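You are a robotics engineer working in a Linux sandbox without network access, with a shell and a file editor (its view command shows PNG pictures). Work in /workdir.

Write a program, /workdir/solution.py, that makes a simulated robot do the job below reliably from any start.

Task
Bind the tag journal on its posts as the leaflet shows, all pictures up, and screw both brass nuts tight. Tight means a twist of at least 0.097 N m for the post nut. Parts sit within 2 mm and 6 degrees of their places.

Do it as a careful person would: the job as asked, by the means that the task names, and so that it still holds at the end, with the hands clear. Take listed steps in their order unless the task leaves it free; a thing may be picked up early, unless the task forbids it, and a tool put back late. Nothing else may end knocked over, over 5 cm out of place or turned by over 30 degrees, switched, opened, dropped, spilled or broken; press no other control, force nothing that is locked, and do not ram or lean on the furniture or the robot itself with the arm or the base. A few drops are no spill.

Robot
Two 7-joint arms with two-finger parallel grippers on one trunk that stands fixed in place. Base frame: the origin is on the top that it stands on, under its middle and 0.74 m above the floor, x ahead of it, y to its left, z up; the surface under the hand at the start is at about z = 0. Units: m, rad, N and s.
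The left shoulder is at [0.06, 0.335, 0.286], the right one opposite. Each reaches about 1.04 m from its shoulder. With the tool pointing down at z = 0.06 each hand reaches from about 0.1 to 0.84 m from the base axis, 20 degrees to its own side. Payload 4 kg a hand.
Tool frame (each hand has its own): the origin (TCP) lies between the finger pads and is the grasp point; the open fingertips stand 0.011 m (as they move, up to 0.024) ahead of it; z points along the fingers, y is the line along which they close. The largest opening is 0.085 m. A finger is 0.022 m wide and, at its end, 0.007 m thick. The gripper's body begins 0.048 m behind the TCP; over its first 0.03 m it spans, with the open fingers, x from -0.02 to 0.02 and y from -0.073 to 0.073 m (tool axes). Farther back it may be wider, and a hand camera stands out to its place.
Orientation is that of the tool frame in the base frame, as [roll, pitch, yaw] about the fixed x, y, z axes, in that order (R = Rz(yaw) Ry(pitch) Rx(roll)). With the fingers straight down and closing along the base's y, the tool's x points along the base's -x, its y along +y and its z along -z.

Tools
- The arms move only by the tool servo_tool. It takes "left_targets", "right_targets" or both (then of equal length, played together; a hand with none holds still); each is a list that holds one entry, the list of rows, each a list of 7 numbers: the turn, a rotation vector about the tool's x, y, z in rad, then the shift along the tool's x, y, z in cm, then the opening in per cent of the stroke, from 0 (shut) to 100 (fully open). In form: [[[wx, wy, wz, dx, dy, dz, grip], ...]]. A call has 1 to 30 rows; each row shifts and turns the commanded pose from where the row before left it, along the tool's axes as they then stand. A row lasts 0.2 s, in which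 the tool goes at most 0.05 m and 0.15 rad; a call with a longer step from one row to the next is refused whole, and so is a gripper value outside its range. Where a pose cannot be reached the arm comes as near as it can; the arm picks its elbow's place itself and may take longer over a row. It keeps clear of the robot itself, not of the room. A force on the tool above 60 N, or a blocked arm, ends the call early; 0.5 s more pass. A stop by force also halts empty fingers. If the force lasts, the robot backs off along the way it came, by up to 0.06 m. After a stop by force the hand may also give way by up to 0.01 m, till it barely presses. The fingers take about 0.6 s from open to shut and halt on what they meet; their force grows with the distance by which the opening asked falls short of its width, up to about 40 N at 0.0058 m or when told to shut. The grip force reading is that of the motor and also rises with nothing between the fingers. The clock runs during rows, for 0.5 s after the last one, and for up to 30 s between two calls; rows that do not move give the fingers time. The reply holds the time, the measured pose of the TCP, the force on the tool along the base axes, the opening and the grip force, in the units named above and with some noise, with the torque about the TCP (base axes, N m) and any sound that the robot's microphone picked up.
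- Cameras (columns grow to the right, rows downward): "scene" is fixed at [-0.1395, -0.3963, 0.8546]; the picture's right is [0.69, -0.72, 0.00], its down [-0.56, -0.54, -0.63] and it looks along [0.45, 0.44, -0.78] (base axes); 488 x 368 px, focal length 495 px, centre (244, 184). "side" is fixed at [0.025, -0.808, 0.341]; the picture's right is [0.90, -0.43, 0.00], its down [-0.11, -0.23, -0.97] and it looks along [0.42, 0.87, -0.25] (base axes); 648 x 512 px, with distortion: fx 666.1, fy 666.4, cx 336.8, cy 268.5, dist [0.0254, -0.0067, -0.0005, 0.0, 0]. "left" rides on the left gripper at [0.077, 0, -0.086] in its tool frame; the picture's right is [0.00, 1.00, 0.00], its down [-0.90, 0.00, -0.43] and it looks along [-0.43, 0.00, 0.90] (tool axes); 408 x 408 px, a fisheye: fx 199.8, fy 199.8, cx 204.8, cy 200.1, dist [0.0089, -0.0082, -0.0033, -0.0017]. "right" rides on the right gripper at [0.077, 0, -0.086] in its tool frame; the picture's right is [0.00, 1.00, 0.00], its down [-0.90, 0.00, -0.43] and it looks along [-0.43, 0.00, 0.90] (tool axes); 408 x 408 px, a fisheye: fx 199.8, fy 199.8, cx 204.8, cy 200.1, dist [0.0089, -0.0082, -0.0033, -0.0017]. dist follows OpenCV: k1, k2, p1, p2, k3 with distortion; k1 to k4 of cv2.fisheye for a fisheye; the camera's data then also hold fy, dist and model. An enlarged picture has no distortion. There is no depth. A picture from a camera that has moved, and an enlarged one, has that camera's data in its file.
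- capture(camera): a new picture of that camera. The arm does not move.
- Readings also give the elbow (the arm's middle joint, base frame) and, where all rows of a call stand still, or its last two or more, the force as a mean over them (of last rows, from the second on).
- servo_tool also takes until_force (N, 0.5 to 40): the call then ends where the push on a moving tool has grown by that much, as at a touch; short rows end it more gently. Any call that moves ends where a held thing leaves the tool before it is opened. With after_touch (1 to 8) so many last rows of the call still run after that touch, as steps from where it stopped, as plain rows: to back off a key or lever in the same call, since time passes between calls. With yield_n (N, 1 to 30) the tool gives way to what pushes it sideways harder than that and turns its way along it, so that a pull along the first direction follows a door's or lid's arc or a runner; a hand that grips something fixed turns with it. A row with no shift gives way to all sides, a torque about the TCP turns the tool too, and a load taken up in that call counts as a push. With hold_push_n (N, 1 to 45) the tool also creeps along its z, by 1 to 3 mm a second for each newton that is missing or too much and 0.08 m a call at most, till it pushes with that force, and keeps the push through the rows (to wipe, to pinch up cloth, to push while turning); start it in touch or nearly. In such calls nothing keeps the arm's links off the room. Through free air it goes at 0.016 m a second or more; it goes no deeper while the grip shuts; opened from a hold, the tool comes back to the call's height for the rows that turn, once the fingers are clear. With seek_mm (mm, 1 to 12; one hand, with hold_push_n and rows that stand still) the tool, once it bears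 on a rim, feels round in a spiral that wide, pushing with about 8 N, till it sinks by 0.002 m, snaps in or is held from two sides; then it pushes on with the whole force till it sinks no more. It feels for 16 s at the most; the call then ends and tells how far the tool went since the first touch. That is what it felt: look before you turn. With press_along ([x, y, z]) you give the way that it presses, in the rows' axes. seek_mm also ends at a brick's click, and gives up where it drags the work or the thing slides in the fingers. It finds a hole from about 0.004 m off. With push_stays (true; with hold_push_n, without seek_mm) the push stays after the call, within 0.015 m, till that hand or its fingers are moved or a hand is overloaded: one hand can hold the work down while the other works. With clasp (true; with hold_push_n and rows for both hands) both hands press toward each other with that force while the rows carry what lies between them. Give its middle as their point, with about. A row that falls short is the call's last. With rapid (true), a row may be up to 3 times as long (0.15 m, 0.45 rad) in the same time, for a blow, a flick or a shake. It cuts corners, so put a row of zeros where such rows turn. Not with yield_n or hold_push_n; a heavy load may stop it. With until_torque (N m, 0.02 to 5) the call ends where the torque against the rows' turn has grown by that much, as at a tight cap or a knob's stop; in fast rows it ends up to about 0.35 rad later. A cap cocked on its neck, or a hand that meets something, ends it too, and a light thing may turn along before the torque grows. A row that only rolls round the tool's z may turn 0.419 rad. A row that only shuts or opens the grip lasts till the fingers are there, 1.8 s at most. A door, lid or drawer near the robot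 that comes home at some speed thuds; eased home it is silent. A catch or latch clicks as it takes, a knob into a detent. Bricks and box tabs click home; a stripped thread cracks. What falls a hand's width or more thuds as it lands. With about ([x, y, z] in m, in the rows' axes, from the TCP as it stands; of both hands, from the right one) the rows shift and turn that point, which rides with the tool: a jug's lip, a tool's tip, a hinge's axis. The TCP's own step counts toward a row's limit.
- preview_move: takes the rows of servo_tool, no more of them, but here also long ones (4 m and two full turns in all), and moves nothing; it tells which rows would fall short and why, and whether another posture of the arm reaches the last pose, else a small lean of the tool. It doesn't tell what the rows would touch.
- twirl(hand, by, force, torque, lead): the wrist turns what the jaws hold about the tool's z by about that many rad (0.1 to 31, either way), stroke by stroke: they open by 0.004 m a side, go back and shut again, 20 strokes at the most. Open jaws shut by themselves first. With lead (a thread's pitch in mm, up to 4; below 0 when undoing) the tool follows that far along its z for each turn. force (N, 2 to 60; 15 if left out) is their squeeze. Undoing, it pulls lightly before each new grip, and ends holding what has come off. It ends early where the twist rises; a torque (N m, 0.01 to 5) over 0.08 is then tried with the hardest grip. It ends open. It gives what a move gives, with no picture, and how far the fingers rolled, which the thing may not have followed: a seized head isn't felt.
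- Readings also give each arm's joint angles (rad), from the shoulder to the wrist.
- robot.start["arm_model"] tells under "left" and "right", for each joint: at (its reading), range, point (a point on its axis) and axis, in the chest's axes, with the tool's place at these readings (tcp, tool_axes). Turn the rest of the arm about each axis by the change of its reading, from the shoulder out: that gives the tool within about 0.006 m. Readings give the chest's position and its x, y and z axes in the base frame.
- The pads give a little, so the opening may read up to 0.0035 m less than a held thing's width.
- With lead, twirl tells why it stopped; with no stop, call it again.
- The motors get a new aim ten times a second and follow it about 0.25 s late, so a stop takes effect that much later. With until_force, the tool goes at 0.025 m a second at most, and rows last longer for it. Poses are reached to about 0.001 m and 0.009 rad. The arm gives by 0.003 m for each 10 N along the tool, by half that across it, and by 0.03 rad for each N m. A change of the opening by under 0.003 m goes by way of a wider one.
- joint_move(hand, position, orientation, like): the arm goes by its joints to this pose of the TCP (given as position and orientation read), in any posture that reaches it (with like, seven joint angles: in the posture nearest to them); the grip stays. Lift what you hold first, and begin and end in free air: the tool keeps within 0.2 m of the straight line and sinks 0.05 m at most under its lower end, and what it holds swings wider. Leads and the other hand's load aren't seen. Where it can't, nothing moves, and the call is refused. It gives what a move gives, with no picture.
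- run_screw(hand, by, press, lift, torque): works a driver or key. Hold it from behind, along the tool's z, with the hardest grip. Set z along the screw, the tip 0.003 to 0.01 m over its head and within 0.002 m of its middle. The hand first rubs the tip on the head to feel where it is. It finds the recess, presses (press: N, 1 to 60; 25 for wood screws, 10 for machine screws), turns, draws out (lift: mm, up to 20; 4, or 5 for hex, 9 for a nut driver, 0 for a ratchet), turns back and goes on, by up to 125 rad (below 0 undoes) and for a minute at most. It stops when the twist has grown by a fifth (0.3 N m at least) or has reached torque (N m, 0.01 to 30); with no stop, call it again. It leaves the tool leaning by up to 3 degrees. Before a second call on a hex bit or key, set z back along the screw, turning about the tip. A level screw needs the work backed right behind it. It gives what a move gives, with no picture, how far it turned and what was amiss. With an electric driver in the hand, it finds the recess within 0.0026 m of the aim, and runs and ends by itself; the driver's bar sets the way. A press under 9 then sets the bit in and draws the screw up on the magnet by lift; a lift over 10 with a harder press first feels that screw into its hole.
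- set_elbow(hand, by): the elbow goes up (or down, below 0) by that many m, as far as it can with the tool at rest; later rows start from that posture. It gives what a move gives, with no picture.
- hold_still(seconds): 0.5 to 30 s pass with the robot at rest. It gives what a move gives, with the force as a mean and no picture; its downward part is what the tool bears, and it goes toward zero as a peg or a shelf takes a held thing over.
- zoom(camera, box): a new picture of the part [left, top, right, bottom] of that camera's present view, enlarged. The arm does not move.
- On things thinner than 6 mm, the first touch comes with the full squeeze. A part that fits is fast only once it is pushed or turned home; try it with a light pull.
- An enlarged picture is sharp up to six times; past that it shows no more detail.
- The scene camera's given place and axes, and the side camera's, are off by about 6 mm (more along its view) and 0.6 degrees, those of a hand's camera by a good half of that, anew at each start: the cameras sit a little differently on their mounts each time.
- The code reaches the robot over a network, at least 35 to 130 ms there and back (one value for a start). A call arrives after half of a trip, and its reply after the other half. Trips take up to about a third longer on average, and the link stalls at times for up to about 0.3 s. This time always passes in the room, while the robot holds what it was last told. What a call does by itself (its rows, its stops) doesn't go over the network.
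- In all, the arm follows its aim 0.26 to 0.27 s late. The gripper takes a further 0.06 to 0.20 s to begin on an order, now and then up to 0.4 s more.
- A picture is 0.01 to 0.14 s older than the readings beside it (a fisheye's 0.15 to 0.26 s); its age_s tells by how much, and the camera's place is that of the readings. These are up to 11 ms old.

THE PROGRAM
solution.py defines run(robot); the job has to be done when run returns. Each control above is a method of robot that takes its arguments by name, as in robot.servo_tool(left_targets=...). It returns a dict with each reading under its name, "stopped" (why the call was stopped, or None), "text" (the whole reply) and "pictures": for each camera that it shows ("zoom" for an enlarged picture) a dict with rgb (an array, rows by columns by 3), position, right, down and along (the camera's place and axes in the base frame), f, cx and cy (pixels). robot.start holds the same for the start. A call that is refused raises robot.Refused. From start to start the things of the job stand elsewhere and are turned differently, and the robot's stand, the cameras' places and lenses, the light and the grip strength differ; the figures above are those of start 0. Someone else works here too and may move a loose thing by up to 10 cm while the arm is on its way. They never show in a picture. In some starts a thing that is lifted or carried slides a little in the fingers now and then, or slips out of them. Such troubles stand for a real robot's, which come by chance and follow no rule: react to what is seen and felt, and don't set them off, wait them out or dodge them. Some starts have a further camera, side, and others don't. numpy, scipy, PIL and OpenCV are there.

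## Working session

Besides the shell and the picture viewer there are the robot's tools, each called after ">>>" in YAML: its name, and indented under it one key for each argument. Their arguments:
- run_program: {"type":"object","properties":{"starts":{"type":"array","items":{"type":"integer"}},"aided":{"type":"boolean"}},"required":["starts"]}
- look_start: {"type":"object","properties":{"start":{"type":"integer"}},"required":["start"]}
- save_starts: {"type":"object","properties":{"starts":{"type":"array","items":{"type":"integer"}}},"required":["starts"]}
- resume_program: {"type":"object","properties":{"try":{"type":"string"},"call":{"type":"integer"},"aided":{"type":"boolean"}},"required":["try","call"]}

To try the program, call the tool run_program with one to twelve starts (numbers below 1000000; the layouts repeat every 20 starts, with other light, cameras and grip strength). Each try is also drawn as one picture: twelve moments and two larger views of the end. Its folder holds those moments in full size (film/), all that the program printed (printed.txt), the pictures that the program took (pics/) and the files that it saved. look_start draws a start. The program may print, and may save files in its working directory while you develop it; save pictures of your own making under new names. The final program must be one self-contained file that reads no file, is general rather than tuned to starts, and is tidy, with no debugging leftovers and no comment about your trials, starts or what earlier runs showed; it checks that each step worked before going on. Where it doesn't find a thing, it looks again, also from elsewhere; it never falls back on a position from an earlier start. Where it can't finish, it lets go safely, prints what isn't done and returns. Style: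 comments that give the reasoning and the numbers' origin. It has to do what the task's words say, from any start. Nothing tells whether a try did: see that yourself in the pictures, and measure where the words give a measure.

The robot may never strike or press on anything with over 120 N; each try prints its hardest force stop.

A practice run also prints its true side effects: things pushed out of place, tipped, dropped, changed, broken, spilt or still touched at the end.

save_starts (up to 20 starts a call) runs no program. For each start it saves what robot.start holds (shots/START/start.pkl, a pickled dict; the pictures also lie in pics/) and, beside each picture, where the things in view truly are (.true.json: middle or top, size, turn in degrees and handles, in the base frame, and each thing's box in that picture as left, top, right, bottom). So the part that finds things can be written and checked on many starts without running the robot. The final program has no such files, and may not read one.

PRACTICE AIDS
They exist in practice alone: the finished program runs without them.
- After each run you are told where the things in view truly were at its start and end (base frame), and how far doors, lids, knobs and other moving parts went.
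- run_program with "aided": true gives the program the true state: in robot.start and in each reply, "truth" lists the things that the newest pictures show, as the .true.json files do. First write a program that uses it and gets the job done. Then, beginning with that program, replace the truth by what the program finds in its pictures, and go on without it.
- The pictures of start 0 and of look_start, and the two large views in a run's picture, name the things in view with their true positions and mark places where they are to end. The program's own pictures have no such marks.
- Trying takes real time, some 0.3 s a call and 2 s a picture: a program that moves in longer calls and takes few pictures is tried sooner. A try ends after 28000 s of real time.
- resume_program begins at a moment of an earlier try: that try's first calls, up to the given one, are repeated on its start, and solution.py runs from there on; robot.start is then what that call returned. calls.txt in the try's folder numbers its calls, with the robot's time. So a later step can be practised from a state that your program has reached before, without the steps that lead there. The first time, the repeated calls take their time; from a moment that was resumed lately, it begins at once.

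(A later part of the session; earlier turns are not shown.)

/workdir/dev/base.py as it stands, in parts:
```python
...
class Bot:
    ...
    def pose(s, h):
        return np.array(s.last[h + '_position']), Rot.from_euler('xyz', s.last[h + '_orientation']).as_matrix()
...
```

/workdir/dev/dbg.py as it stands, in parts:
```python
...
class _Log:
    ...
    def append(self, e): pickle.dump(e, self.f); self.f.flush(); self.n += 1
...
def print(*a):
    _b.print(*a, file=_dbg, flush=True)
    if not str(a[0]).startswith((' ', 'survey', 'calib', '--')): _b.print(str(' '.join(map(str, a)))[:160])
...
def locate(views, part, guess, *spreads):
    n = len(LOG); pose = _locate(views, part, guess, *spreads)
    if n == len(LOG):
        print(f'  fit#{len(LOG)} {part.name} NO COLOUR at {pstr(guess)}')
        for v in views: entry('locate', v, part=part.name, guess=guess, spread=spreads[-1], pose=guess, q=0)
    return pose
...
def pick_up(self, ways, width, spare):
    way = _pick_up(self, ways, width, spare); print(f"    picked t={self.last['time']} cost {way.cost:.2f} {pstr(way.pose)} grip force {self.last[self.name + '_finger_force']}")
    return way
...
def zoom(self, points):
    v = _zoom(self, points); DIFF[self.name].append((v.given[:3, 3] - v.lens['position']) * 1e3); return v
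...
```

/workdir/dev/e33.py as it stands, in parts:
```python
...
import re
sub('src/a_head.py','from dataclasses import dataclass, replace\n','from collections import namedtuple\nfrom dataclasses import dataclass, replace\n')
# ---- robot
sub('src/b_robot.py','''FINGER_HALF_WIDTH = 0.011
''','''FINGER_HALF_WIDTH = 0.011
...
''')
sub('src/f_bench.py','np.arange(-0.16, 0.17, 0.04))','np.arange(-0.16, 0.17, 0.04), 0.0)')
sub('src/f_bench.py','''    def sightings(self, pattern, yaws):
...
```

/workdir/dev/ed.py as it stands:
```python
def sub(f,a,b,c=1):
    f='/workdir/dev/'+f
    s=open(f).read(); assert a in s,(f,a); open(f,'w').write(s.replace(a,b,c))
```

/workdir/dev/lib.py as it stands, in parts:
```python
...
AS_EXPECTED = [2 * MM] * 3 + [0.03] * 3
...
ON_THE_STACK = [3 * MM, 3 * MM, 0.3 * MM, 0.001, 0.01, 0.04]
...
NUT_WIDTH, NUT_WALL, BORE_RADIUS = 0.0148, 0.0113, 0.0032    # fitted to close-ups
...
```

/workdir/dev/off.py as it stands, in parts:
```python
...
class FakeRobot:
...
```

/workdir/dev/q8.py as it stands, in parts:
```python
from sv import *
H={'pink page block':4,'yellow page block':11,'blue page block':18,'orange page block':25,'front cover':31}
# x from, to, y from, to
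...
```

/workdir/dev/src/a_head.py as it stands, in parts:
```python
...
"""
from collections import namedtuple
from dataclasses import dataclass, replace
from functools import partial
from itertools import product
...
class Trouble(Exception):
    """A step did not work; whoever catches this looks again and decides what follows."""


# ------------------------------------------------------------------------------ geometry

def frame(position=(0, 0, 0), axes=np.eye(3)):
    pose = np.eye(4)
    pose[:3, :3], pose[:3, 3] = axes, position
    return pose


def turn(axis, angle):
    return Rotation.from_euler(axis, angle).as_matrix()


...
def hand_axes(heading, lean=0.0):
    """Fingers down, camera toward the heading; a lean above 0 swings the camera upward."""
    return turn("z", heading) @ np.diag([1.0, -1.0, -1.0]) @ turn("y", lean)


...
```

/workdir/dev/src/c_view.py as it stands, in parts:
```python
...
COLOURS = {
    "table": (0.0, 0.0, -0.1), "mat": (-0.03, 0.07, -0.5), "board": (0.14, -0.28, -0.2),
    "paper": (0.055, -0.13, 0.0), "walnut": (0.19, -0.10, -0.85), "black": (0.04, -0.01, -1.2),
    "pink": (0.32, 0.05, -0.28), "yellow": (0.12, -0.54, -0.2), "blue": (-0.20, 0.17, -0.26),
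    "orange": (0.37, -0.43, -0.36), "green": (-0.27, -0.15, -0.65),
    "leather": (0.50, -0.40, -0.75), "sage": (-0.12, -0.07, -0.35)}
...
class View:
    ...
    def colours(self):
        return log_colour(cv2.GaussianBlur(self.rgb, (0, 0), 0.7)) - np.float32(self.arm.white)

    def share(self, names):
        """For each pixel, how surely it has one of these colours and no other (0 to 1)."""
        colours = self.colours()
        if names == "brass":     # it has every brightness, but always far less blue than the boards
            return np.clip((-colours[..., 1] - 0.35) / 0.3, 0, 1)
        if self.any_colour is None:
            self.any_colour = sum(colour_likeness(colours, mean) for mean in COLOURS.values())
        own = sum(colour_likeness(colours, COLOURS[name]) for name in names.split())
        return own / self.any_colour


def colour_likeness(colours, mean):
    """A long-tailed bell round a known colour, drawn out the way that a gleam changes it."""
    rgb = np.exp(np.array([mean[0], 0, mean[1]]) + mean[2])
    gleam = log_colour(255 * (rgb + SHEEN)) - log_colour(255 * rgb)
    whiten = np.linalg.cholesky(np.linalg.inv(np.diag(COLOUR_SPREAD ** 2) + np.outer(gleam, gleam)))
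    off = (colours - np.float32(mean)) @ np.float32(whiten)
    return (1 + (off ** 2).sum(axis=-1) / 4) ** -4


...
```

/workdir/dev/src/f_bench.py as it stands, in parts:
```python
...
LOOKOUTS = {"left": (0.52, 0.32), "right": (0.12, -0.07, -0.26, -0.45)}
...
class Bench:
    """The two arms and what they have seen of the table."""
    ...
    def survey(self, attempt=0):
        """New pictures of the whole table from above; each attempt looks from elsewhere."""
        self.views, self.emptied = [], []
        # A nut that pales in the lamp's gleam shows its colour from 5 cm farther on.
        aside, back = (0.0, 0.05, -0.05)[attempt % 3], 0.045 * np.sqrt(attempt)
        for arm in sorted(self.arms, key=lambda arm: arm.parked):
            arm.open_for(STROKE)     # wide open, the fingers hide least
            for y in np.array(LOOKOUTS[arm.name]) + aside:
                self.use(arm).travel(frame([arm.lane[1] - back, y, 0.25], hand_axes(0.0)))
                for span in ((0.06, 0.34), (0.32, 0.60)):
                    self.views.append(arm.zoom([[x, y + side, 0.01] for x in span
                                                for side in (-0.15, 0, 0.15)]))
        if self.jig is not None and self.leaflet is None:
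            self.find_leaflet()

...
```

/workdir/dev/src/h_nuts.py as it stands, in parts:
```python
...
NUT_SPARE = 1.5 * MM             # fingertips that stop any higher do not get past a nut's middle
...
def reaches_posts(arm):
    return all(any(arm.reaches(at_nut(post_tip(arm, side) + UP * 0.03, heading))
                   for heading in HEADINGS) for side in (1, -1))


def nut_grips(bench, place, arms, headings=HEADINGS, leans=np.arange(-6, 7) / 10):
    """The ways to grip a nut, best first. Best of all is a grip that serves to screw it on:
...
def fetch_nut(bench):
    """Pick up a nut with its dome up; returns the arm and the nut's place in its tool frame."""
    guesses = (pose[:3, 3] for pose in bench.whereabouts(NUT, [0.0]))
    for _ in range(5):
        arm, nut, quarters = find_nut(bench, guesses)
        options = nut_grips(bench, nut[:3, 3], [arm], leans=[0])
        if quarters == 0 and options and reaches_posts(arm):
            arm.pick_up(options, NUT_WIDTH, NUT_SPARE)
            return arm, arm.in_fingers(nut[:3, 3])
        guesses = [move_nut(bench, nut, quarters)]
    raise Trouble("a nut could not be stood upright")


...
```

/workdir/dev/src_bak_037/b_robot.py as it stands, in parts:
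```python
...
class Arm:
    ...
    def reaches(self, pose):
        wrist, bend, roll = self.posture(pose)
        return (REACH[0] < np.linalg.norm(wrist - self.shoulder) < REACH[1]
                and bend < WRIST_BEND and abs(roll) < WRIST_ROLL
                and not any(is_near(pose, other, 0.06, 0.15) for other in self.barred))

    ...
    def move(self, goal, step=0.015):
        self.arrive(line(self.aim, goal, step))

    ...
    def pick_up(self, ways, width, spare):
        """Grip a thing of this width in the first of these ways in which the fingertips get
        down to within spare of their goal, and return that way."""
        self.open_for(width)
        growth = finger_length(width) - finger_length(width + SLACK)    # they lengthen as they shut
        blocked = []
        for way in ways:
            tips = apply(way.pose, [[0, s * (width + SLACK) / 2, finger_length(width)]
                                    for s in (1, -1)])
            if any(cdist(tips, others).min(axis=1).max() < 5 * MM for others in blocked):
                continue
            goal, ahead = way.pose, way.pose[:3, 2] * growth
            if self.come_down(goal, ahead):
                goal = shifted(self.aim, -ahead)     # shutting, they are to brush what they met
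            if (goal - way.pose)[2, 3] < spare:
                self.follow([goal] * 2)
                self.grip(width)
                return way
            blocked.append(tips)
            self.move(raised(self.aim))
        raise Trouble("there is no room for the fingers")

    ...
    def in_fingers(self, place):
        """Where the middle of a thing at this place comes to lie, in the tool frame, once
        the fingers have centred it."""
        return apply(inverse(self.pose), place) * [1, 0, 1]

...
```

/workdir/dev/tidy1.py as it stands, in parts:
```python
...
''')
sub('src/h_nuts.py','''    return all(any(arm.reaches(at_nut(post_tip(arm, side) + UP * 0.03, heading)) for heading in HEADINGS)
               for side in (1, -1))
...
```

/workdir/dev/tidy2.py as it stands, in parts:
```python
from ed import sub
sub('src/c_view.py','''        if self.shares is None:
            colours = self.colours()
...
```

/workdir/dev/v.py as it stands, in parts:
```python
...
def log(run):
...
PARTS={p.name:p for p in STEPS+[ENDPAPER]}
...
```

View /workdir/dev/v1.png

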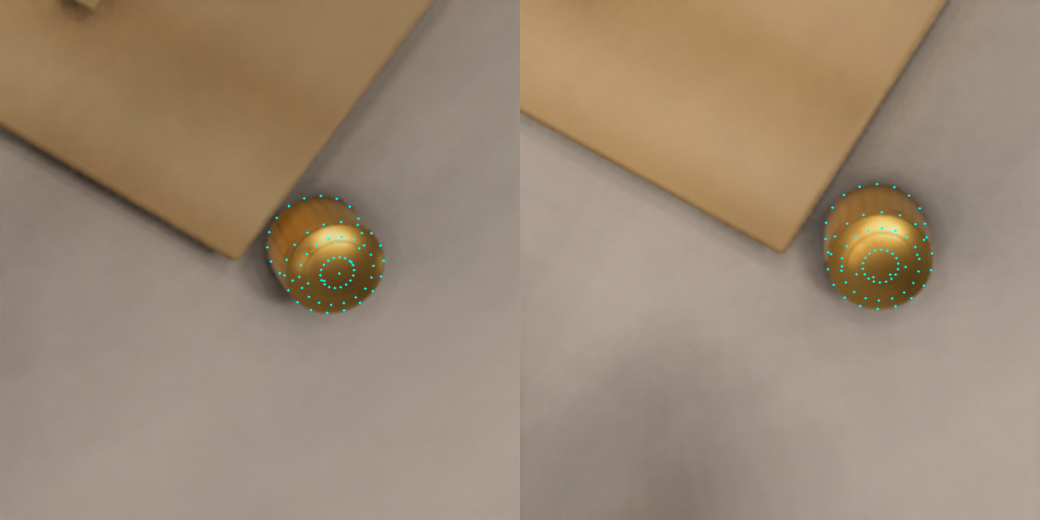

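```bash
cd /workdir/dev; cp -r src src_bak_038; cat > /tmp/e.py <<'EOF'
from ed import sub
sub('src/a_head.py', 'from collections import namedtuple\n', 'from collections import namedtuple\nfrom contextlib import suppress\n')
sub('src/a_head.py', '''decides what follows."""

''', '''decides what follows."""


class NoRoom(Trouble):
    """None of the grips that were tried let the fingers get down beside a thing."""

''')
sub('src/b_robot.py', 'raise Trouble("there is no room for the fingers")', 'raise NoRoom("there is no room for the fingers")')
sub('src/h_nuts.py', '''        options = nut_grips(bench, nut[:3, 3], [arm], leans=[0])
        if quarters == 0 and options and reaches_posts(arm):
            arm.pick_up(options, NUT_WIDTH, NUT_SPARE)
            return arm, arm.in_fingers(nut[:3, 3])
''', '''        if quarters == 0 and reaches_posts(arm):
            with suppress(NoRoom):       # from a tight spot it goes by way of a free place
                arm.pick_up(nut_grips(bench, nut[:3, 3], [arm], leans=[0]), NUT_WIDTH, NUT_SPARE)
                return arm, arm.in_fingers(nut[:3, 3])
''')
sub('src/f_bench.py', '''        self.views, self.emptied = [], []
        # A nut''', '''        def look(arm, span, y):
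            self.views.append(arm.zoom(list(product(span, (y - 0.15, y, y + 0.15), [0.01]))))

        self.views, self.emptied = [], []
        # A nut''')
sub('src/f_bench.py', '''                for span in ((0.06, 0.34), (0.32, 0.60)):
                    self.views.append(arm.zoom([[x, y + side, 0.01] for x in span
                                                for side in (-0.15, 0, 0.15)]))
''', '''                look(arm, (0.06, 0.34), y)
                look(arm, (0.32, 0.60), y)
                if attempt:          # what has been moved or has rolled may lie by the back wall
                    arm.move(frame([arm.lane[1], y, 0.25], hand_axes(0.0, 0.35)), 0.04)
                    look(arm, (0.52, 0.74), y)
''')
sub('src/c_view.py', '''        if self.any_colour is None:
            self.any_colour = sum(colour_likeness(colours, mean) for mean in COLOURS.values())
        own = sum(colour_likeness(colours, COLOURS[name]) for name in names.split())
        return own / self.any_colour


def colour_likeness(colours, mean):
    """A long-tailed bell round a known colour, drawn out the way that a gleam changes it."""
''', '''        reddest = np.float32(np.log(256) - self.arm.white[2] - self.arm.white[0]) - colours[..., 2]
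        likeness = partial(colour_likeness, colours, reddest)
        if self.any_colour is None:
            self.any_colour = sum(map(likeness, COLOURS.values()))
        return sum(likeness(COLOURS[name]) for name in names.split()) / self.any_colour


def colour_likeness(colours, reddest, mean):
    """A long-tailed bell round a known colour, drawn out the way that a gleam changes it.
    In a bright picture red clips first: reddest is the most that each pixel can show of it."""
''')
sub('src/c_view.py', '''    off = (colours - np.float32(mean)) @ np.float32(whiten)
    return (1 + (off ** 2).sum(axis=-1) / 4) ** -4
''', '''    off = colours - np.float32(mean)
    off[..., 0] += np.clip(mean[0] - reddest, 0, max(mean[0], 0) / 2)    # else white would pass
    return (1 + ((off @ np.float32(whiten)) ** 2).sum(axis=-1) / 4) ** -4
''')
EOF
PYTHONPATH=. python3 /tmp/e.py && python3 build.py dbg.py && awk 'length>100 {print FILENAME":"FNR}' src/*.py; cat off.py | head -40
cat > q13.py <<'EOF'
from v import *
import time
st,L=log('038_start122')
b=Bench(FakeRobot(st))
for a in b.arms: a.jig=frame([.246,.0905,.029],turn('z',-np.pi/2)); a.lane=(.2,.366)
b.jig=b.arms[0].jig; b.leaflet=frame([.4612,.0295,0],turn('z',-.009))
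for p in ([.635,-.299,.0057],[.66,-.299,.0057],[.635,-.22,.0057],[.60,-.45,.0057],[.635,.3,.0057]):
    W=nut_grips(b,np.array(p),b.arms); print(p,len(W),[(w.arm.name[0],round(w.heading,2),w.lean,round(w.cost,2)) for w in W[:4]])
for a in b.arms:
    print([a.reaches(frame([x,y+s,.25],hand_axes(0,.35))) for x in (.365,.415) for y in LOOKOUTS[a.name] for s in (-.05,.05)])
del L
st,L=log('038_start121')
b=Bench(FakeRobot(st))
for a in b.arms: a.jig=frame([.2495,.1414,.029],turn('z',-np.pi/2)); a.lane=(.2,.366)
b.jig=b.arms[0].jig; b.leaflet=frame([.4373,.1093,0])
W=nut_grips(b,np.array([.1383,-.0375,.005]),[b.arms[1]]); print([(round(w.heading,2),w.lean,round(w.cost,2),(w.pose[:2,3]*1e3).round().tolist()) for w in W if abs(w.heading)<.1][:12], len(W))
del L
st,L=log('038_start127')
P=PARTS['pink page block']
for k in ([26,27],[50]):
    e=L[k[0]]; t=time.time(); r=locate([L[i]['view'] for i in k],P if len(k)>1 else replace(P,hidden=.012),e['guess'],AS_EXPECTED if len(k)>1 else ON_THE_STACK); print(k,None if r is None else r[:3,3],time.time()-t, L[k[0]]['view'].share('pink').dtype)
EOF
timeout 300 python3 q13.py
```

```text
import pickle,sys,time
import lib
from lib import *
from mont import mont
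from load import truth
class FakeRobot:
    def __init__(s,st): s.start=st
def load(path):
    st,out=pickle.load(open(path,'rb'))
    r=FakeRobot(st); arms={n:Arm(r,n) for n in ('left','right')}
    views=[]
    for k,a,g,p in out:
        arms[a].gap=g; views.append((k,View(p,arms[a])))
    return st,arms,views
def draw(view,part,pose,im=None,col=(255,0,0),s=2):
    if im is None: im=cv2.resize(view.lens['rgb'],None,fx=s,fy=s,interpolation=cv2.INTER_CUBIC)
    if part is JIG: pts=sides(*ENDPAPER.length,ENDPAPER.half_width,2*MM,2*MM)[:,:3]
    else: pts=contours(part,apply(inverse(pose),view.camera[:3,3]))[:,:3]
    P=apply(pose,pts); ok=view.shows(P)
    for p,o in zip(view.project(P),ok):
        if o: cv2.circle(im,tuple(np.round(((p+.5)*s-.5)*16).astype(int)),12,col,-1,cv2.LINE_AA,4)
    return im
[0.635, -0.299, 0.0057] 44 [('r', np.float64(2.62), np.float64(-0.3), np.float64(1.61)), ('r', np.float64(-0.0), np.float64(0.6), np.float64(1.68)), ('r', np.float64(0.52), np.float64(0.6), np.float64(1.69)), ('r', np.float64(0.52), np.float64(0.5), np.float64(1.71))]
[0.66, -0.299, 0.0057] 4 [('r', np.float64(-0.0), np.float64(0.6), np.float64(2.35)), ('r', np.float64(0.52), np.float64(0.6), np.float64(2.36)), ('r', np.float64(-0.52), np.float64(0.6), np.float64(2.37)), ('l', np.float64(-0.52), np.float64(0.6), np.float64(2.42))]
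[0.635, -0.22, 0.0057] 10 [('r', np.float64(-2.09), np.float64(-0.5), np.float64(1.85)), ('r', np.float64(1.05), np.float64(0.6), np.float64(1.89)), ('r', np.float64(-2.09), np.float64(-0.6), np.float64(1.92)), ('r', np.float64(-2.09), np.float64(-0.4), np.float64(2.24))]
[0.6, -0.45, 0.0057] 241 [('r', np.float64(-2.09), np.float64(0.0), np.float64(0.18)), ('r', np.float64(2.09), np.float64(0.0), np.float64(0.19)), ('r', np.float64(-1.57), np.float64(0.0), np.float64(0.23)), ('r', np.float64(1.57), np.float64(0.0), np.float64(0.25))]
[0.635, 0.3, 0.0057] 19 [('l', np.float64(-0.52), np.float64(0.5), np.float64(1.71)), ('l', np.float64(-0.52), np.float64(0.6), np.float64(1.78)), ('l', np.float64(-1.05), np.float64(0.5), np.float64(1.83)), ('l', np.float64(2.09), np.float64(-0.5), np.float64(1.85))]
[True, True, True, True, True, True, True, True, True, True, True, True, True, True, True, True]
[True, True, True, True, True, True, True, True]
[(np.float64(-0.0), np.float64(0.0), np.float64(0.81), [144.0, -38.0]), (np.float64(-0.0), np.float64(-0.2), np.float64(1.35), [142.0, -38.0]), (np.float64(-0.0), np.float64(-0.3), np.float64(1.35), [144.0, -38.0]), (np.float64(-0.0), np.float64(-0.1), np.float64(1.36), [140.0, -38.0]), (np.float64(-0.0), np.float64(-0.4), np.float64(1.46), [146.0, -38.0]), (np.float64(-0.0), np.float64(-0.5), np.float64(1.61), [148.0, -38.0]), (np.float64(-0.0), np.float64(-0.6), np.float64(1.76), [150.0, -38.0]), (np.float64(-0.0), np.float64(-0.2), np.float64(1.78), [148.0, -38.0]), (np.float64(-0.0), np.float64(-0.1), np.float64(1.8), [146.0, -38.0]), (np.float64(-0.0), np.float64(-0.3), np.float64(1.83), [150.0, -38.0]), (np.float64(-0.0), np.float64(-0.3), np.float64(1.86), [138.0, -38.0]), (np.float64(-0.0), np.float64(-0.2), np.float64(1.87),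 [136.0, -38.0])] 180
[26, 27] [0.22191106 0.30999914 0.02081697] 0.7550234794616699 float32
[50] None 0.16527366638183594 float32
```

>>> run_program:
  starts: [133,134,135,136,137,138,139,140,142,144,148,154]

```text
start 133: the program ran to its end; ended at 1439 s after 475 calls; force stops 0; side effects: none; picture: runs/039_start133/film.png
truly, at the start (base frame, m): page block middle [0.269, 0.263, 0.019], turned -91.0 degrees; spacer strip middle [0.27, -0.068, 0.018], turned -90.0 degrees; page block middle [0.396, 0.405, 0.019], turned -91.0 degrees; spacer strip middle [0.27, -0.114, 0.018], turned -90.0 degrees; page block middle [0.272, 0.407, 0.019], turned -91.0 degrees; spacer strip middle [0.27, -0.16, 0.018], turned -90.0 degrees; page block middle [0.393, 0.261, 0.019], turned -91.0 degrees; spacer strip middle [0.27, -0.206, 0.018], turned -90.0 degrees; front cover middle [0.392, -0.115, 0.018], turned -90.0 degrees; leather strip middle [0.27, -0.252, 0.018], turned -90.0 degrees; post nut middle [0.388, 0.03, 0.007], turned 77.0 degrees; post nut middle [0.205, -0.248, 0.015], turned -110.0 degrees; leaflet middle [0.595, 0.078, 0.133], turned -85.0 degrees; back cover middle [0.295, 0.095, 0.048], turned -90.0 degrees; page board middle [0.332, 0.334, 0.008], turned -91.0 degrees; binding jig middle [0.295, 0.095, 0.014], turned -90.0 degrees
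truly, at the end (base frame, m): page block middle [0.295, 0.092, 0.032], turned -91.0 degrees; spacer strip middle [0.296, 0.142, 0.041], turned -90.0 degrees; page block middle [0.296, 0.092, 0.039], turned -90.0 degrees; spacer strip middle [0.296, 0.142, 0.034], turned -90.0 degrees; page block middle [0.296, 0.092, 0.046], turned -90.0 degrees; spacer strip middle [0.296, 0.142, 0.048], turned -90.0 degrees; page block middle [0.296, 0.092, 0.053], turned -91.0 degrees; spacer strip middle [0.296, 0.142, 0.055], turned -91.0 degrees; front cover middle [0.296, 0.096, 0.058], turned -91.0 degrees; leather strip middle [0.296, 0.142, 0.061], turned -91.0 degrees; post nut middle [0.315, 0.141, 0.069], turned 20.0 degrees; post nut middle [0.278, 0.142, 0.069], turned 18.0 degrees; page board middle [0.332, 0.334, 0.008], turned -91.0 degrees
Trouble (screw on the first nut): the controller broke the call off; the robot may have moved
The journal is bound and both nuts are tight.

start 134: the program ran to its end; ended at 1693 s after 596 calls; force stops 0; side effects: none; picture: runs/039_start134/film.png
truly, at the start (base frame, m): page block middle [0.27, 0.363, 0.019], turned -92.0 degrees; spacer strip middle [0.27, 0.032, 0.018], turned -90.0 degrees; page block middle [0.398, 0.503, 0.019], turned -92.0 degrees; spacer strip middle [0.27, -0.014, 0.018], turned -90.0 degrees; page block middle [0.274, 0.506, 0.019], turned -92.0 degrees; spacer strip middle [0.27, -0.06, 0.018], turned -90.0 degrees; page block middle [0.394, 0.359, 0.019], turned -92.0 degrees; spacer strip middle [0.27, -0.106, 0.018], turned -90.0 degrees; front cover middle [0.392, -0.015, 0.018], turned -90.0 degrees; leather strip middle [0.27, -0.152, 0.018], turned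 -90.0 degrees; post nut middle [0.215, -0.131, 0.015], turned 84.0 degrees; post nut middle [0.17, -0.184, 0.007], turned -22.0 degrees; page board middle [0.334, 0.433, 0.008], turned -92.0 degrees; spacer board middle [0.33, -0.06, 0.008], turned -90.0 degrees; back cover middle [0.295, 0.195, 0.048], turned -90.0 degrees; leaflet middle [0.592, 0.174, 0.133], turned -93.0 degrees
truly, at the end (base frame, m): page block middle [0.296, 0.192, 0.032], turned -91.0 degrees; spacer strip middle [0.297, 0.242, 0.034], turned -91.0 degrees; page block middle [0.296, 0.192, 0.039], turned -91.0 degrees; spacer strip middle [0.297, 0.242, 0.041], turned -91.0 degrees; page block middle [0.296, 0.192, 0.046], turned -91.0 degrees; spacer strip middle [0.297, 0.242, 0.048], turned -91.0 degrees; page block middle [0.296, 0.193, 0.053], turned -91.0 degrees; spacer strip middle [0.297, 0.242, 0.055], turned -91.0 degrees; front cover middle [0.296, 0.196, 0.058], turned -91.0 degrees; leather strip middle [0.297, 0.243, 0.061], turned -91.0 degrees; post nut middle [0.278, 0.242, 0.069], turned -152.0 degrees; post nut middle [0.315, 0.242, 0.069], turned 167.0 degrees; page board middle [0.334, 0.433, 0.008], turned -92.0 degrees; fabric ink pot middle [0.65, -0.565, 0.028], turned -100.0 degrees; back cover middle [0.296, 0.196, 0.047], turned -91.0 degrees; binding jig middle [0.296, 0.196, 0.014], turned -91.0 degrees
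Trouble (screw on the first nut): the left arm stopped: stopped in row 23 (left hand): the held thing left the tool; the commanded pose is now the measured one
Trouble (screw on the first nut): the controller broke the call off; the robot may have moved
Trouble (screw on the first nut): the controller broke the call off; the robot may have moved
The journal is bound and both nuts are tight.

start 135: the program ran to its end; ended at 1568 s after 540 calls; force stops 0; side effects: none; picture: runs/039_start135/film.png
truly, at the start (base frame, m): page block middle [0.274, 0.265, 0.019], turned -88.0 degrees; spacer strip middle [0.27, -0.068, 0.018], turned -90.0 degrees; page block middle [0.392, 0.414, 0.019], turned -88.0 degrees; spacer strip middle [0.27, -0.114, 0.018], turned -90.0 degrees; page block middle [0.269, 0.409, 0.019], turned -88.0 degrees; spacer strip middle [0.27, -0.16, 0.018], turned -90.0 degrees; page block middle [0.398, 0.27, 0.019], turned -88.0 degrees; spacer strip middle [0.27, -0.206, 0.018], turned -90.0 degrees; front cover middle [0.392, -0.115, 0.018], turned -90.0 degrees; leather strip middle [0.27, -0.252, 0.018], turned -90.0 degrees; post nut middle [0.157, -0.345, 0.01], turned 176.0 degrees; post nut middle [0.449, -0.041, 0.015], turned -85.0 degrees; leaflet middle [0.592, 0.02, 0.133], turned -92.0 degrees; spacer board middle [0.33, -0.16, 0.008], turned -90.0 degrees; back cover middle [0.295, 0.095, 0.048], turned -90.0 degrees; binding jig middle [0.295, 0.095, 0.014], turned -90.0 degrees
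truly, at the end (base frame, m): page block middle [0.295, 0.092, 0.032], turned -91.0 degrees; spacer strip middle [0.296, 0.142, 0.034], turned -91.0 degrees; page block middle [0.295, 0.092, 0.039], turned -91.0 degrees; spacer strip middle [0.296, 0.142, 0.041], turned -91.0 degrees; page block middle [0.295, 0.092, 0.046], turned -91.0 degrees; spacer strip middle [0.296, 0.142, 0.048], turned -90.0 degrees; page block middle [0.295, 0.092, 0.053], turned -91.0 degrees; spacer strip middle [0.296, 0.142, 0.055], turned -91.0 degrees; front cover middle [0.296, 0.096, 0.058], turned -91.0 degrees; leather strip middle [0.296, 0.142, 0.061], turned -91.0 degrees; post nut middle [0.278, 0.142, 0.069], turned -175.0 degrees; post nut middle [0.315, 0.142, 0.069], turned 16.0 degrees; page board middle [0.333, 0.34, 0.008], turned -88.0 degrees
Trouble (screw on the first nut): the controller broke the call off; the robot may have moved
Trouble (screw on the first nut): the controller broke the call off; the robot may have moved
The journal is bound and both nuts are tight.

start 136: the program ran to its end; ended at 1402 s after 495 calls; force stops 0; side effects: none; picture: runs/039_start136/film.png
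truly, at the start (base frame, m): page block middle [0.261, 0.348, 0.019], turned -93.0 degrees; spacer strip middle [0.269, -0.01, 0.018], turned -89.0 degrees; page block middle [0.393, 0.484, 0.019], turned -93.0 degrees; spacer strip middle [0.269, -0.056, 0.018], turned -89.0 degrees; page block middle [0.27, 0.491, 0.019], turned -93.0 degrees; spacer strip middle [0.27, -0.102, 0.018], turned -89.0 degrees; page block middle [0.385, 0.34, 0.019], turned -93.0 degrees; spacer strip middle [0.271, -0.148, 0.018], turned -89.0 degrees; front cover middle [0.391, -0.055, 0.018], turned -89.0 degrees; leather strip middle [0.272, -0.194, 0.018], turned -89.0 degrees; post nut middle [0.198, 0.172, 0.007], turned 172.0 degrees; post nut middle [0.329, -0.057, 0.015], turned 55.0 degrees; spacer board middle [0.33, -0.101, 0.008], turned -89.0 degrees; page board middle [0.327, 0.416, 0.008], turned -93.0 degrees; back cover middle [0.295, 0.145, 0.048], turned -90.0 degrees; binding jig middle [0.295, 0.145, 0.014], turned -90.0 degrees
truly, at the end (base frame, m): page block middle [0.296, 0.142, 0.032], turned -90.0 degrees; spacer strip middle [0.295, 0.192, 0.034], turned -90.0 degrees; page block middle [0.295, 0.142, 0.039], turned -90.0 degrees; spacer strip middle [0.295, 0.191, 0.041], turned -90.0 degrees; page block middle [0.296, 0.142, 0.046], turned -90.0 degrees; spacer strip middle [0.296, 0.191, 0.055], turned -90.0 degrees; page block middle [0.296, 0.142, 0.053], turned -90.0 degrees; spacer strip middle [0.296, 0.191, 0.048], turned -90.0 degrees; front cover middle [0.296, 0.145, 0.058], turned -90.0 degrees; leather strip middle [0.296, 0.192, 0.061], turned -90.0 degrees; post nut middle [0.277, 0.191, 0.069], turned -43.0 degrees; post nut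 middle [0.314, 0.191, 0.069], turned 123.0 degrees; page board middle [0.327, 0.416, 0.008], turned -93.0 degrees; fabric ink pot middle [0.65, -0.615, 0.028], turned -100.0 degrees
Trouble (screw on the first nut): the controller broke the call off; the robot may have moved
Trouble (screw on the first nut): the controller broke the call off; the robot may have moved
The journal is bound and both nuts are tight.

start 137: the program ran to its end; ended at 1634 s after 555 calls; force stops 0; side effects: none; picture: runs/039_start137/film.png
truly, at the start (base frame, m): page block middle [0.272, 0.168, 0.019], turned -86.0 degrees; spacer strip middle [0.27, -0.168, 0.018], turned -90.0 degrees; page block middle [0.387, 0.319, 0.019], turned -86.0 degrees; spacer strip middle [0.27, -0.214, 0.018], turned -90.0 degrees; page block middle [0.263, 0.311, 0.019], turned -86.0 degrees; spacer strip middle [0.27, -0.26, 0.018], turned -90.0 degrees; page block middle [0.396, 0.175, 0.019], turned -86.0 degrees; spacer strip middle [0.27, -0.306, 0.018], turned -90.0 degrees; front cover middle [0.392, -0.215, 0.018], turned -90.0 degrees; leather strip middle [0.27, -0.352, 0.018], turned -90.0 degrees; post nut middle [0.499, -0.27, 0.007], turned 109.0 degrees; post nut middle [0.453, 0.032, 0.007], turned -119.0 degrees; leaflet middle [0.613, 0.017, 0.133], turned -90.0 degrees; spacer board middle [0.33, -0.26, 0.008], turned -90.0 degrees; back cover middle [0.295, -0.005, 0.048], turned -90.0 degrees; binding jig middle [0.295, -0.005, 0.014], turned -90.0 degrees
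truly, at the end (base frame, m): page block middle [0.294, -0.009, 0.032], turned -91.0 degrees; spacer strip middle [0.295, 0.04, 0.034], turned -91.0 degrees; page block middle [0.294, -0.009, 0.039], turned -91.0 degrees; spacer strip middle [0.295, 0.04, 0.041], turned -91.0 degrees; page block middle [0.294, -0.009, 0.046], turned -91.0 degrees; spacer strip middle [0.295, 0.04, 0.048], turned -91.0 degrees; page block middle [0.294, -0.009, 0.053], turned -91.0 degrees; spacer strip middle [0.295, 0.04, 0.055], turned -91.0 degrees; front cover middle [0.294, -0.006, 0.058], turned -91.0 degrees; leather strip middle [0.294, 0.041, 0.061], turned -91.0 degrees; post nut middle [0.276, 0.04, 0.069], turned -117.0 degrees; post nut middle [0.313, 0.04, 0.069], turned -48.0 degrees; spacer board middle [0.33, -0.26, 0.008], turned -90.0 degrees; page board middle [0.329, 0.244, 0.008], turned -86.0 degrees
Trouble (step 10, the front cover): the front cover did not go on the posts
Trouble (screw on the first nut): the controller broke the call off; the robot may have moved
Trouble (screw on the first nut): the left arm fell short of its goal
The journal is bound and both nuts are tight.

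start 138: the program ran to its end; ended at 1449 s after 476 calls; force stops 0; side effects: none; picture: runs/039_start138/film.png
truly, at the start (base frame, m): page block middle [0.268, 0.277, 0.019], turned -90.0 degrees; spacer strip middle [0.27, -0.068, 0.018], turned -90.0 degrees; page block middle [0.392, 0.421, 0.019], turned -90.0 degrees; spacer strip middle [0.27, -0.114, 0.018], turned -90.0 degrees; page block middle [0.268, 0.421, 0.019], turned -90.0 degrees; spacer strip middle [0.27, -0.16, 0.018], turned -90.0 degrees; page block middle [0.392, 0.277, 0.019], turned -90.0 degrees; spacer strip middle [0.27, -0.206, 0.018], turned -90.0 degrees; front cover middle [0.392, -0.115, 0.018], turned -90.0 degrees; leather strip middle [0.27, -0.252, 0.018], turned -90.0 degrees; post nut middle [0.305, -0.015, 0.007], turned -59.0 degrees; post nut middle [0.143, -0.062, 0.007], turned -48.0 degrees; leaflet middle [0.605, -0.012, 0.133], turned -87.0 degrees; spacer board middle [0.33, -0.16, 0.008], turned -90.0 degrees; page board middle [0.33, 0.35, 0.008], turned -90.0 degrees; back cover middle [0.295, 0.095, 0.048], turned -90.0 degrees
truly, at the end (base frame, m): page block middle [0.296, 0.092, 0.032], turned -90.0 degrees; spacer strip middle [0.296, 0.141, 0.034], turned -90.0 degrees; page block middle [0.296, 0.092, 0.039], turned -90.0 degrees; spacer strip middle [0.296, 0.141, 0.041], turned -90.0 degrees; page block middle [0.295, 0.092, 0.046], turned -90.0 degrees; spacer strip middle [0.296, 0.141, 0.048], turned -90.0 degrees; page block middle [0.295, 0.092, 0.053], turned -91.0 degrees; spacer strip middle [0.296, 0.141, 0.055], turned -91.0 degrees; front cover middle [0.295, 0.095, 0.058], turned -91.0 degrees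; leather strip middle [0.296, 0.141, 0.061], turned -91.0 degrees; post nut middle [0.315, 0.141, 0.069], turned 69.0 degrees; post nut middle [0.278, 0.141, 0.069], turned 139.0 degrees; page board middle [0.33, 0.35, 0.008], turned -90.0 degrees
Trouble (screw on the first nut): the controller broke the call off; the robot may have moved
The journal is bound and both nuts are tight.

start 139: the program ran to its end; ended at 1641 s after 581 calls; force stops 0; side effects: none; picture: runs/039_start139/film.png
truly, at the start (base frame, m): page block middle [0.218, 0.359, 0.019], turned -91.0 degrees; spacer strip middle [0.22, 0.032, 0.018], turned -90.0 degrees; page block middle [0.345, 0.502, 0.019], turned -91.0 degrees; spacer strip middle [0.22, -0.014, 0.018], turned -90.0 degrees; page block middle [0.221, 0.503, 0.019], turned -91.0 degrees; spacer strip middle [0.22, -0.06, 0.018], turned -90.0 degrees; page block middle [0.342, 0.358, 0.019], turned -91.0 degrees; spacer strip middle [0.22, -0.106, 0.018], turned -90.0 degrees; front cover middle [0.342, -0.015, 0.018], turned -90.0 degrees; leather strip middle [0.22, -0.152, 0.018], turned -90.0 degrees; post nut middle [0.272, -0.08, 0.015], turned 159.0 degrees; post nut middle [0.207, -0.28, 0.01], turned 3.0 degrees; leaflet middle [0.553, 0.276, 0.133], turned -88.0 degrees; page board middle [0.281, 0.431, 0.008], turned -91.0 degrees; back cover middle [0.245, 0.195, 0.048], turned -90.0 degrees; spacer board middle [0.28, -0.06, 0.008], turned -90.0 degrees
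truly, at the end (base frame, m): page block middle [0.244, 0.191, 0.032], turned -89.0 degrees; spacer strip middle [0.243, 0.241, 0.041], turned -89.0 degrees; page block middle [0.244, 0.191, 0.039], turned -89.0 degrees; spacer strip middle [0.244, 0.241, 0.055], turned -89.0 degrees; page block middle [0.244, 0.191, 0.046], turned -89.0 degrees; spacer strip middle [0.244, 0.241, 0.048], turned -89.0 degrees; page block middle [0.245, 0.192, 0.053], turned -89.0 degrees; spacer strip middle [0.243, 0.241, 0.034], turned -89.0 degrees; front cover middle [0.245, 0.195, 0.058], turned -89.0 degrees; leather strip middle [0.244, 0.241, 0.061], turned -89.0 degrees; post nut middle [0.262, 0.242, 0.069], turned -106.0 degrees; post nut middle [0.225, 0.241, 0.069], turned 149.0 degrees; page board middle [0.281, 0.431, 0.008], turned -91.0 degrees; leaflet middle [0.553, 0.276, 0.133], turned -88.0 degrees; fabric ink pot middle [0.6, -0.565, 0.028], turned -100.0 degrees; printing block middle [0.58, -0.675, 0.013], turned -82.0 degrees
Trouble (screw on the first nut): the fingers missed
Trouble (screw on the first nut): the controller broke the call off; the robot may have moved
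The journal is bound and both nuts are tight.

start 140: the program ran to its end; ended at 1493 s after 497 calls; force stops 0; side effects: none; picture: runs/039_start140/film.png
truly, at the start (base frame, m): page block middle [0.268, 0.195, 0.019], turned -89.0 degrees; spacer strip middle [0.268, -0.15, 0.018], turned -90.0 degrees; page block middle [0.388, 0.342, 0.019], turned -89.0 degrees; spacer strip middle [0.268, -0.196, 0.018], turned -90.0 degrees; page block middle [0.264, 0.338, 0.019], turned -89.0 degrees; spacer strip middle [0.268, -0.242, 0.018], turned -90.0 degrees; page block middle [0.392, 0.198, 0.019], turned -89.0 degrees; spacer strip middle [0.267, -0.288, 0.018], turned -90.0 degrees; front cover middle [0.39, -0.197, 0.018], turned -90.0 degrees; leather strip middle [0.267, -0.334, 0.018], turned -90.0 degrees; post nut middle [0.104, -0.124, 0.007], turned -103.0 degrees; post nut middle [0.211, -0.244, 0.015], turned 148.0 degrees; spacer board middle [0.328, -0.242, 0.008], turned -90.0 degrees; back cover middle [0.295, -0.005, 0.048], turned -90.0 degrees; leaflet middle [0.599, 0.039, 0.133], turned -91.0 degrees; binding jig middle [0.295, -0.005, 0.014], turned -90.0 degrees
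truly, at the end (base frame, m): page block middle [0.3, -0.009, 0.032], turned -92.0 degrees; spacer strip middle [0.302, 0.04, 0.034], turned -93.0 degrees; page block middle [0.3, -0.009, 0.039], turned -93.0 degrees; spacer strip middle [0.302, 0.04, 0.041], turned -92.0 degrees; page block middle [0.3, -0.009, 0.046], turned -93.0 degrees; spacer strip middle [0.302, 0.04, 0.055], turned -93.0 degrees; page block middle [0.3, -0.009, 0.053], turned -93.0 degrees; spacer strip middle [0.302, 0.04, 0.048], turned -93.0 degrees; front cover middle [0.3, -0.006, 0.058], turned -93.0 degrees; leather strip middle [0.302, 0.04, 0.061], turned -93.0 degrees; post nut middle [0.321, 0.04, 0.069], turned 17.0 degrees; post nut middle [0.284, 0.041, 0.069], turned -88.0 degrees; page board middle [0.328, 0.269, 0.008], turned -89.0 degrees; spacer board middle [0.328, -0.242, 0.008], turned -90.0 degrees
Trouble (screw on the first nut): the controller broke the call off; the robot may have moved
The journal is bound and both nuts are tight.

start 142: the program ran to its end; ended at 1460 s after 480 calls; force stops 0; side effects: none; picture: runs/039_start142/film.png
truly, at the start (base frame, m): page block middle [0.214, 0.242, 0.019], turned -92.0 degrees; spacer strip middle [0.221, -0.101, 0.018], turned -88.0 degrees; page block middle [0.342, 0.382, 0.019], turned -92.0 degrees; spacer strip middle [0.222, -0.147, 0.018], turned -88.0 degrees; page block middle [0.218, 0.386, 0.019], turned -92.0 degrees; spacer strip middle [0.224, -0.193, 0.018], turned -88.0 degrees; page block middle [0.338, 0.238, 0.019], turned -92.0 degrees; spacer strip middle [0.225, -0.239, 0.018], turned -88.0 degrees; front cover middle [0.344, -0.144, 0.018], turned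 -88.0 degrees; leather strip middle [0.227, -0.285, 0.018], turned -88.0 degrees; post nut middle [0.553, -0.282, 0.007], turned -144.0 degrees; post nut middle [0.332, -0.237, 0.015], turned 56.0 degrees; leaflet middle [0.559, 0.024, 0.133], turned -90.0 degrees; spacer board middle [0.284, -0.191, 0.008], turned -88.0 degrees; page board middle [0.278, 0.313, 0.008], turned -92.0 degrees; back cover middle [0.245, 0.045, 0.048], turned -90.0 degrees
truly, at the end (base frame, m): page block middle [0.246, 0.041, 0.032], turned -90.0 degrees; spacer strip middle [0.245, 0.091, 0.041], turned -90.0 degrees; page block middle [0.246, 0.041, 0.039], turned -90.0 degrees; spacer strip middle [0.245, 0.091, 0.034], turned -90.0 degrees; page block middle [0.246, 0.041, 0.046], turned -90.0 degrees; spacer strip middle [0.245, 0.091, 0.048], turned -90.0 degrees; page block middle [0.246, 0.041, 0.053], turned -90.0 degrees; spacer strip middle [0.245, 0.091, 0.055], turned -90.0 degrees; front cover middle [0.246, 0.045, 0.058], turned -90.0 degrees; leather strip middle [0.245, 0.091, 0.061], turned -90.0 degrees; post nut middle [0.227, 0.09, 0.069], turned 56.0 degrees; post nut middle [0.264, 0.09, 0.069], turned 157.0 degrees; page board middle [0.278, 0.313, 0.008], turned -92.0 degrees; fabric ink pot middle [0.6, -0.715, 0.028], turned -100.0 degrees
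Trouble (screw on the first nut): the controller broke the call off; the robot may have moved
The journal is bound and both nuts are tight.

start 144: the program ran to its end; ended at 1728 s after 599 calls; force stops 0; side effects: none; picture: runs/039_start144/film.png
truly, at the start (base frame, m): page block middle [0.261, 0.157, 0.019], turned -88.0 degrees; spacer strip middle [0.268, -0.176, 0.018], turned -90.0 degrees; page block middle [0.38, 0.305, 0.019], turned -88.0 degrees; spacer strip middle [0.268, -0.222, 0.018], turned -90.0 degrees; page block middle [0.256, 0.301, 0.019], turned -88.0 degrees; spacer strip middle [0.268, -0.268, 0.018], turned -90.0 degrees; page block middle [0.384, 0.161, 0.019], turned -88.0 degrees; spacer strip middle [0.268, -0.314, 0.018], turned -90.0 degrees; front cover middle [0.39, -0.223, 0.018], turned -90.0 degrees; leather strip middle [0.268, -0.36, 0.018], turned -90.0 degrees; post nut middle [0.199, -0.359, 0.015], turned -2.0 degrees; post nut middle [0.38, -0.114, 0.007], turned -72.0 degrees; leaflet middle [0.602, 0.077, 0.133], turned -87.0 degrees; spacer board middle [0.328, -0.268, 0.008], turned -90.0 degrees; back cover middle [0.295, -0.005, 0.048], turned -90.0 degrees; page board middle [0.32, 0.232, 0.008], turned -88.0 degrees
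truly, at the end (base frame, m): page block middle [0.296, -0.006, 0.032], turned -91.0 degrees; spacer strip middle [0.297, 0.043, 0.034], turned -91.0 degrees; page block middle [0.296, -0.006, 0.039], turned -91.0 degrees; spacer strip middle [0.297, 0.043, 0.041], turned -91.0 degrees; page block middle [0.296, -0.006, 0.046], turned -91.0 degrees; spacer strip middle [0.297, 0.043, 0.048], turned -91.0 degrees; page block middle [0.296, -0.006, 0.053], turned -91.0 degrees; spacer strip middle [0.297, 0.043, 0.055], turned -91.0 degrees; front cover middle [0.297, -0.003, 0.058], turned -91.0 degrees; leather strip middle [0.297, 0.043, 0.061], turned -91.0 degrees; post nut middle [0.278, 0.044, 0.069], turned 3.0 degrees; post nut middle [0.315, 0.043, 0.069], turned -146.0 degrees; spacer board middle [0.328, -0.268, 0.008], turned -90.0 degrees; page board middle [0.32, 0.232, 0.008], turned -88.0 degrees
Trouble (screw on the first nut): the controller broke the call off; the robot may have moved
Trouble (screw on the first nut): the left arm fell short of its goal
Trouble (tighten the first nut again): a nut is stuck above the stack
The journal is bound and both nuts are tight.

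start 148: the program ran to its end; ended at 1629 s after 581 calls; force stops 0; side effects: none; picture: runs/039_start148/film.png
truly, at the start (base frame, m): page block middle [0.266, 0.175, 0.019], turned -89.0 degrees; spacer strip middle [0.27, -0.168, 0.018], turned -90.0 degrees; page block middle [0.389, 0.32, 0.019], turned -89.0 degrees; spacer strip middle [0.27, -0.214, 0.018], turned -90.0 degrees; page block middle [0.265, 0.319, 0.019], turned -89.0 degrees; spacer strip middle [0.27, -0.26, 0.018], turned -90.0 degrees; page block middle [0.39, 0.176, 0.019], turned -89.0 degrees; spacer strip middle [0.27, -0.306, 0.018], turned -90.0 degrees; front cover middle [0.392, -0.215, 0.018], turned -90.0 degrees; leather strip middle [0.27, -0.352, 0.018], turned -90.0 degrees; post nut middle [0.49, -0.392, 0.007], turned 138.0 degrees; post nut middle [0.318, -0.469, 0.01], turned -34.0 degrees; leaflet middle [0.594, 0.054, 0.133], turned -89.0 degrees; spacer board middle [0.33, -0.26, 0.008], turned -90.0 degrees; back cover middle [0.295, -0.005, 0.048], turned -90.0 degrees; binding jig middle [0.295, -0.005, 0.014], turned -90.0 degrees
truly, at the end (base frame, m): page block middle [0.295, -0.011, 0.032], turned -89.0 degrees; spacer strip middle [0.294, 0.038, 0.034], turned -89.0 degrees; page block middle [0.295, -0.011, 0.039], turned -89.0 degrees; spacer strip middle [0.294, 0.038, 0.041], turned -89.0 degrees; page block middle [0.295, -0.011, 0.046], turned -89.0 degrees; spacer strip middle [0.294, 0.038, 0.048], turned -89.0 degrees; page block middle [0.294, -0.011, 0.053], turned -90.0 degrees; spacer strip middle [0.294, 0.039, 0.055], turned -89.0 degrees; front cover middle [0.295, -0.007, 0.058], turned -89.0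 degrees; leather strip middle [0.294, 0.039, 0.061], turned -89.0 degrees; post nut middle [0.312, 0.039, 0.069], turned 116.0 degrees; post nut middle [0.275, 0.038, 0.069], turned 118.0 degrees; spacer board middle [0.33, -0.26, 0.008], turned -90.0 degrees; page board middle [0.327, 0.248, 0.008], turned -89.0 degrees
Trouble (screw on the first nut): the fingers missed
Trouble (screw on the first nut): the controller broke the call off; the robot may have moved
The journal is bound and both nuts are tight.

start 154: the program ran to its end; ended at 2923 s after 1256 calls; force stops 0; side effects: none; picture: runs/039_start154/film.png
truly, at the start (base frame, m): page block middle [0.27, 0.363, 0.019], turned -92.0 degrees; spacer strip middle [0.27, 0.032, 0.018], turned -90.0 degrees; page block middle [0.398, 0.503, 0.019], turned -92.0 degrees; spacer strip middle [0.27, -0.014, 0.018], turned -90.0 degrees; page block middle [0.274, 0.507, 0.019], turned -92.0 degrees; spacer strip middle [0.27, -0.06, 0.018], turned -90.0 degrees; page block middle [0.394, 0.359, 0.019], turned -92.0 degrees; spacer strip middle [0.27, -0.106, 0.018], turned -90.0 degrees; front cover middle [0.392, -0.015, 0.018], turned -90.0 degrees; leather strip middle [0.27, -0.152, 0.018], turned -90.0 degrees; post nut middle [0.215, -0.131, 0.015], turned 84.0 degrees; post nut middle [0.17, -0.184, 0.007], turned -22.0 degrees; spacer board middle [0.33, -0.06, 0.008], turned -90.0 degrees; page board middle [0.334, 0.433, 0.008], turned -92.0 degrees; leaflet middle [0.592, 0.174, 0.133], turned -93.0 degrees; back cover middle [0.295, 0.195, 0.048], turned -90.0 degrees
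truly, at the end (base frame, m): page block middle [0.297, 0.19, 0.032], turned -91.0 degrees; spacer strip middle [0.297, 0.24, 0.048], turned -91.0 degrees; page block middle [0.297, 0.19, 0.039], turned -91.0 degrees; spacer strip middle [0.298, 0.24, 0.055], turned -91.0 degrees; page block middle [0.296, 0.191, 0.046], turned -91.0 degrees; spacer strip middle [0.298, 0.24, 0.041], turned -91.0 degrees; page block middle [0.297, 0.191, 0.053], turned -91.0 degrees; spacer strip middle [0.298, 0.24, 0.034], turned -91.0 degrees; front cover middle [0.297, 0.194, 0.058], turned -91.0 degrees; leather strip middle [0.298, 0.24, 0.061], turned -91.0 degrees; post nut middle [0.316, 0.24, 0.069], turned -143.0 degrees; post nut middle [0.419, 0.448, 0.015], turned -89.0 degrees; page board middle [0.333, 0.433, 0.008], turned -91.0 degrees; fabric ink pot middle [0.65, -0.565, 0.028], turned -100.0 degrees; back cover middle [0.297, 0.194, 0.047], turned -91.0 degrees; binding jig middle [0.296, 0.195, 0.014], turned -91.0 degrees
Trouble (step 4, the yellow page block): the left arm stopped: stopped in row 19 (left hand): the held thing left the tool; the commanded pose is now the measur
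Trouble (screw on the first nut): the left arm stopped: stopped in row 23 (left hand): the held thing left the tool; the commanded pose is now the measured one
Trouble (screw on the first nut): the controller broke the call off; the robot may have moved
Trouble (screw on the first nut): the controller broke the call off; the robot may have moved
Trouble (screw on the second nut): no loose nut was found within reach
Trouble (screw on the second nut): the fingers missed
Trouble (screw on the second nut): the left arm stopped: stopped in row 3 (left hand): the held thing left the tool; the commanded pose is now the measured one
Trouble (screw on the second nut): no loose nut was found within reach
Trouble (screw on the second nut): no loose nut was found within reach
Trouble (screw on the second nut): no loose nut was found within reach
Trouble (screw on the second nut): no loose nut was found within reach
Trouble (screw on the second nut): a nut lies out of reach
Not done: screw on the second nut; tighten the first nut again
```

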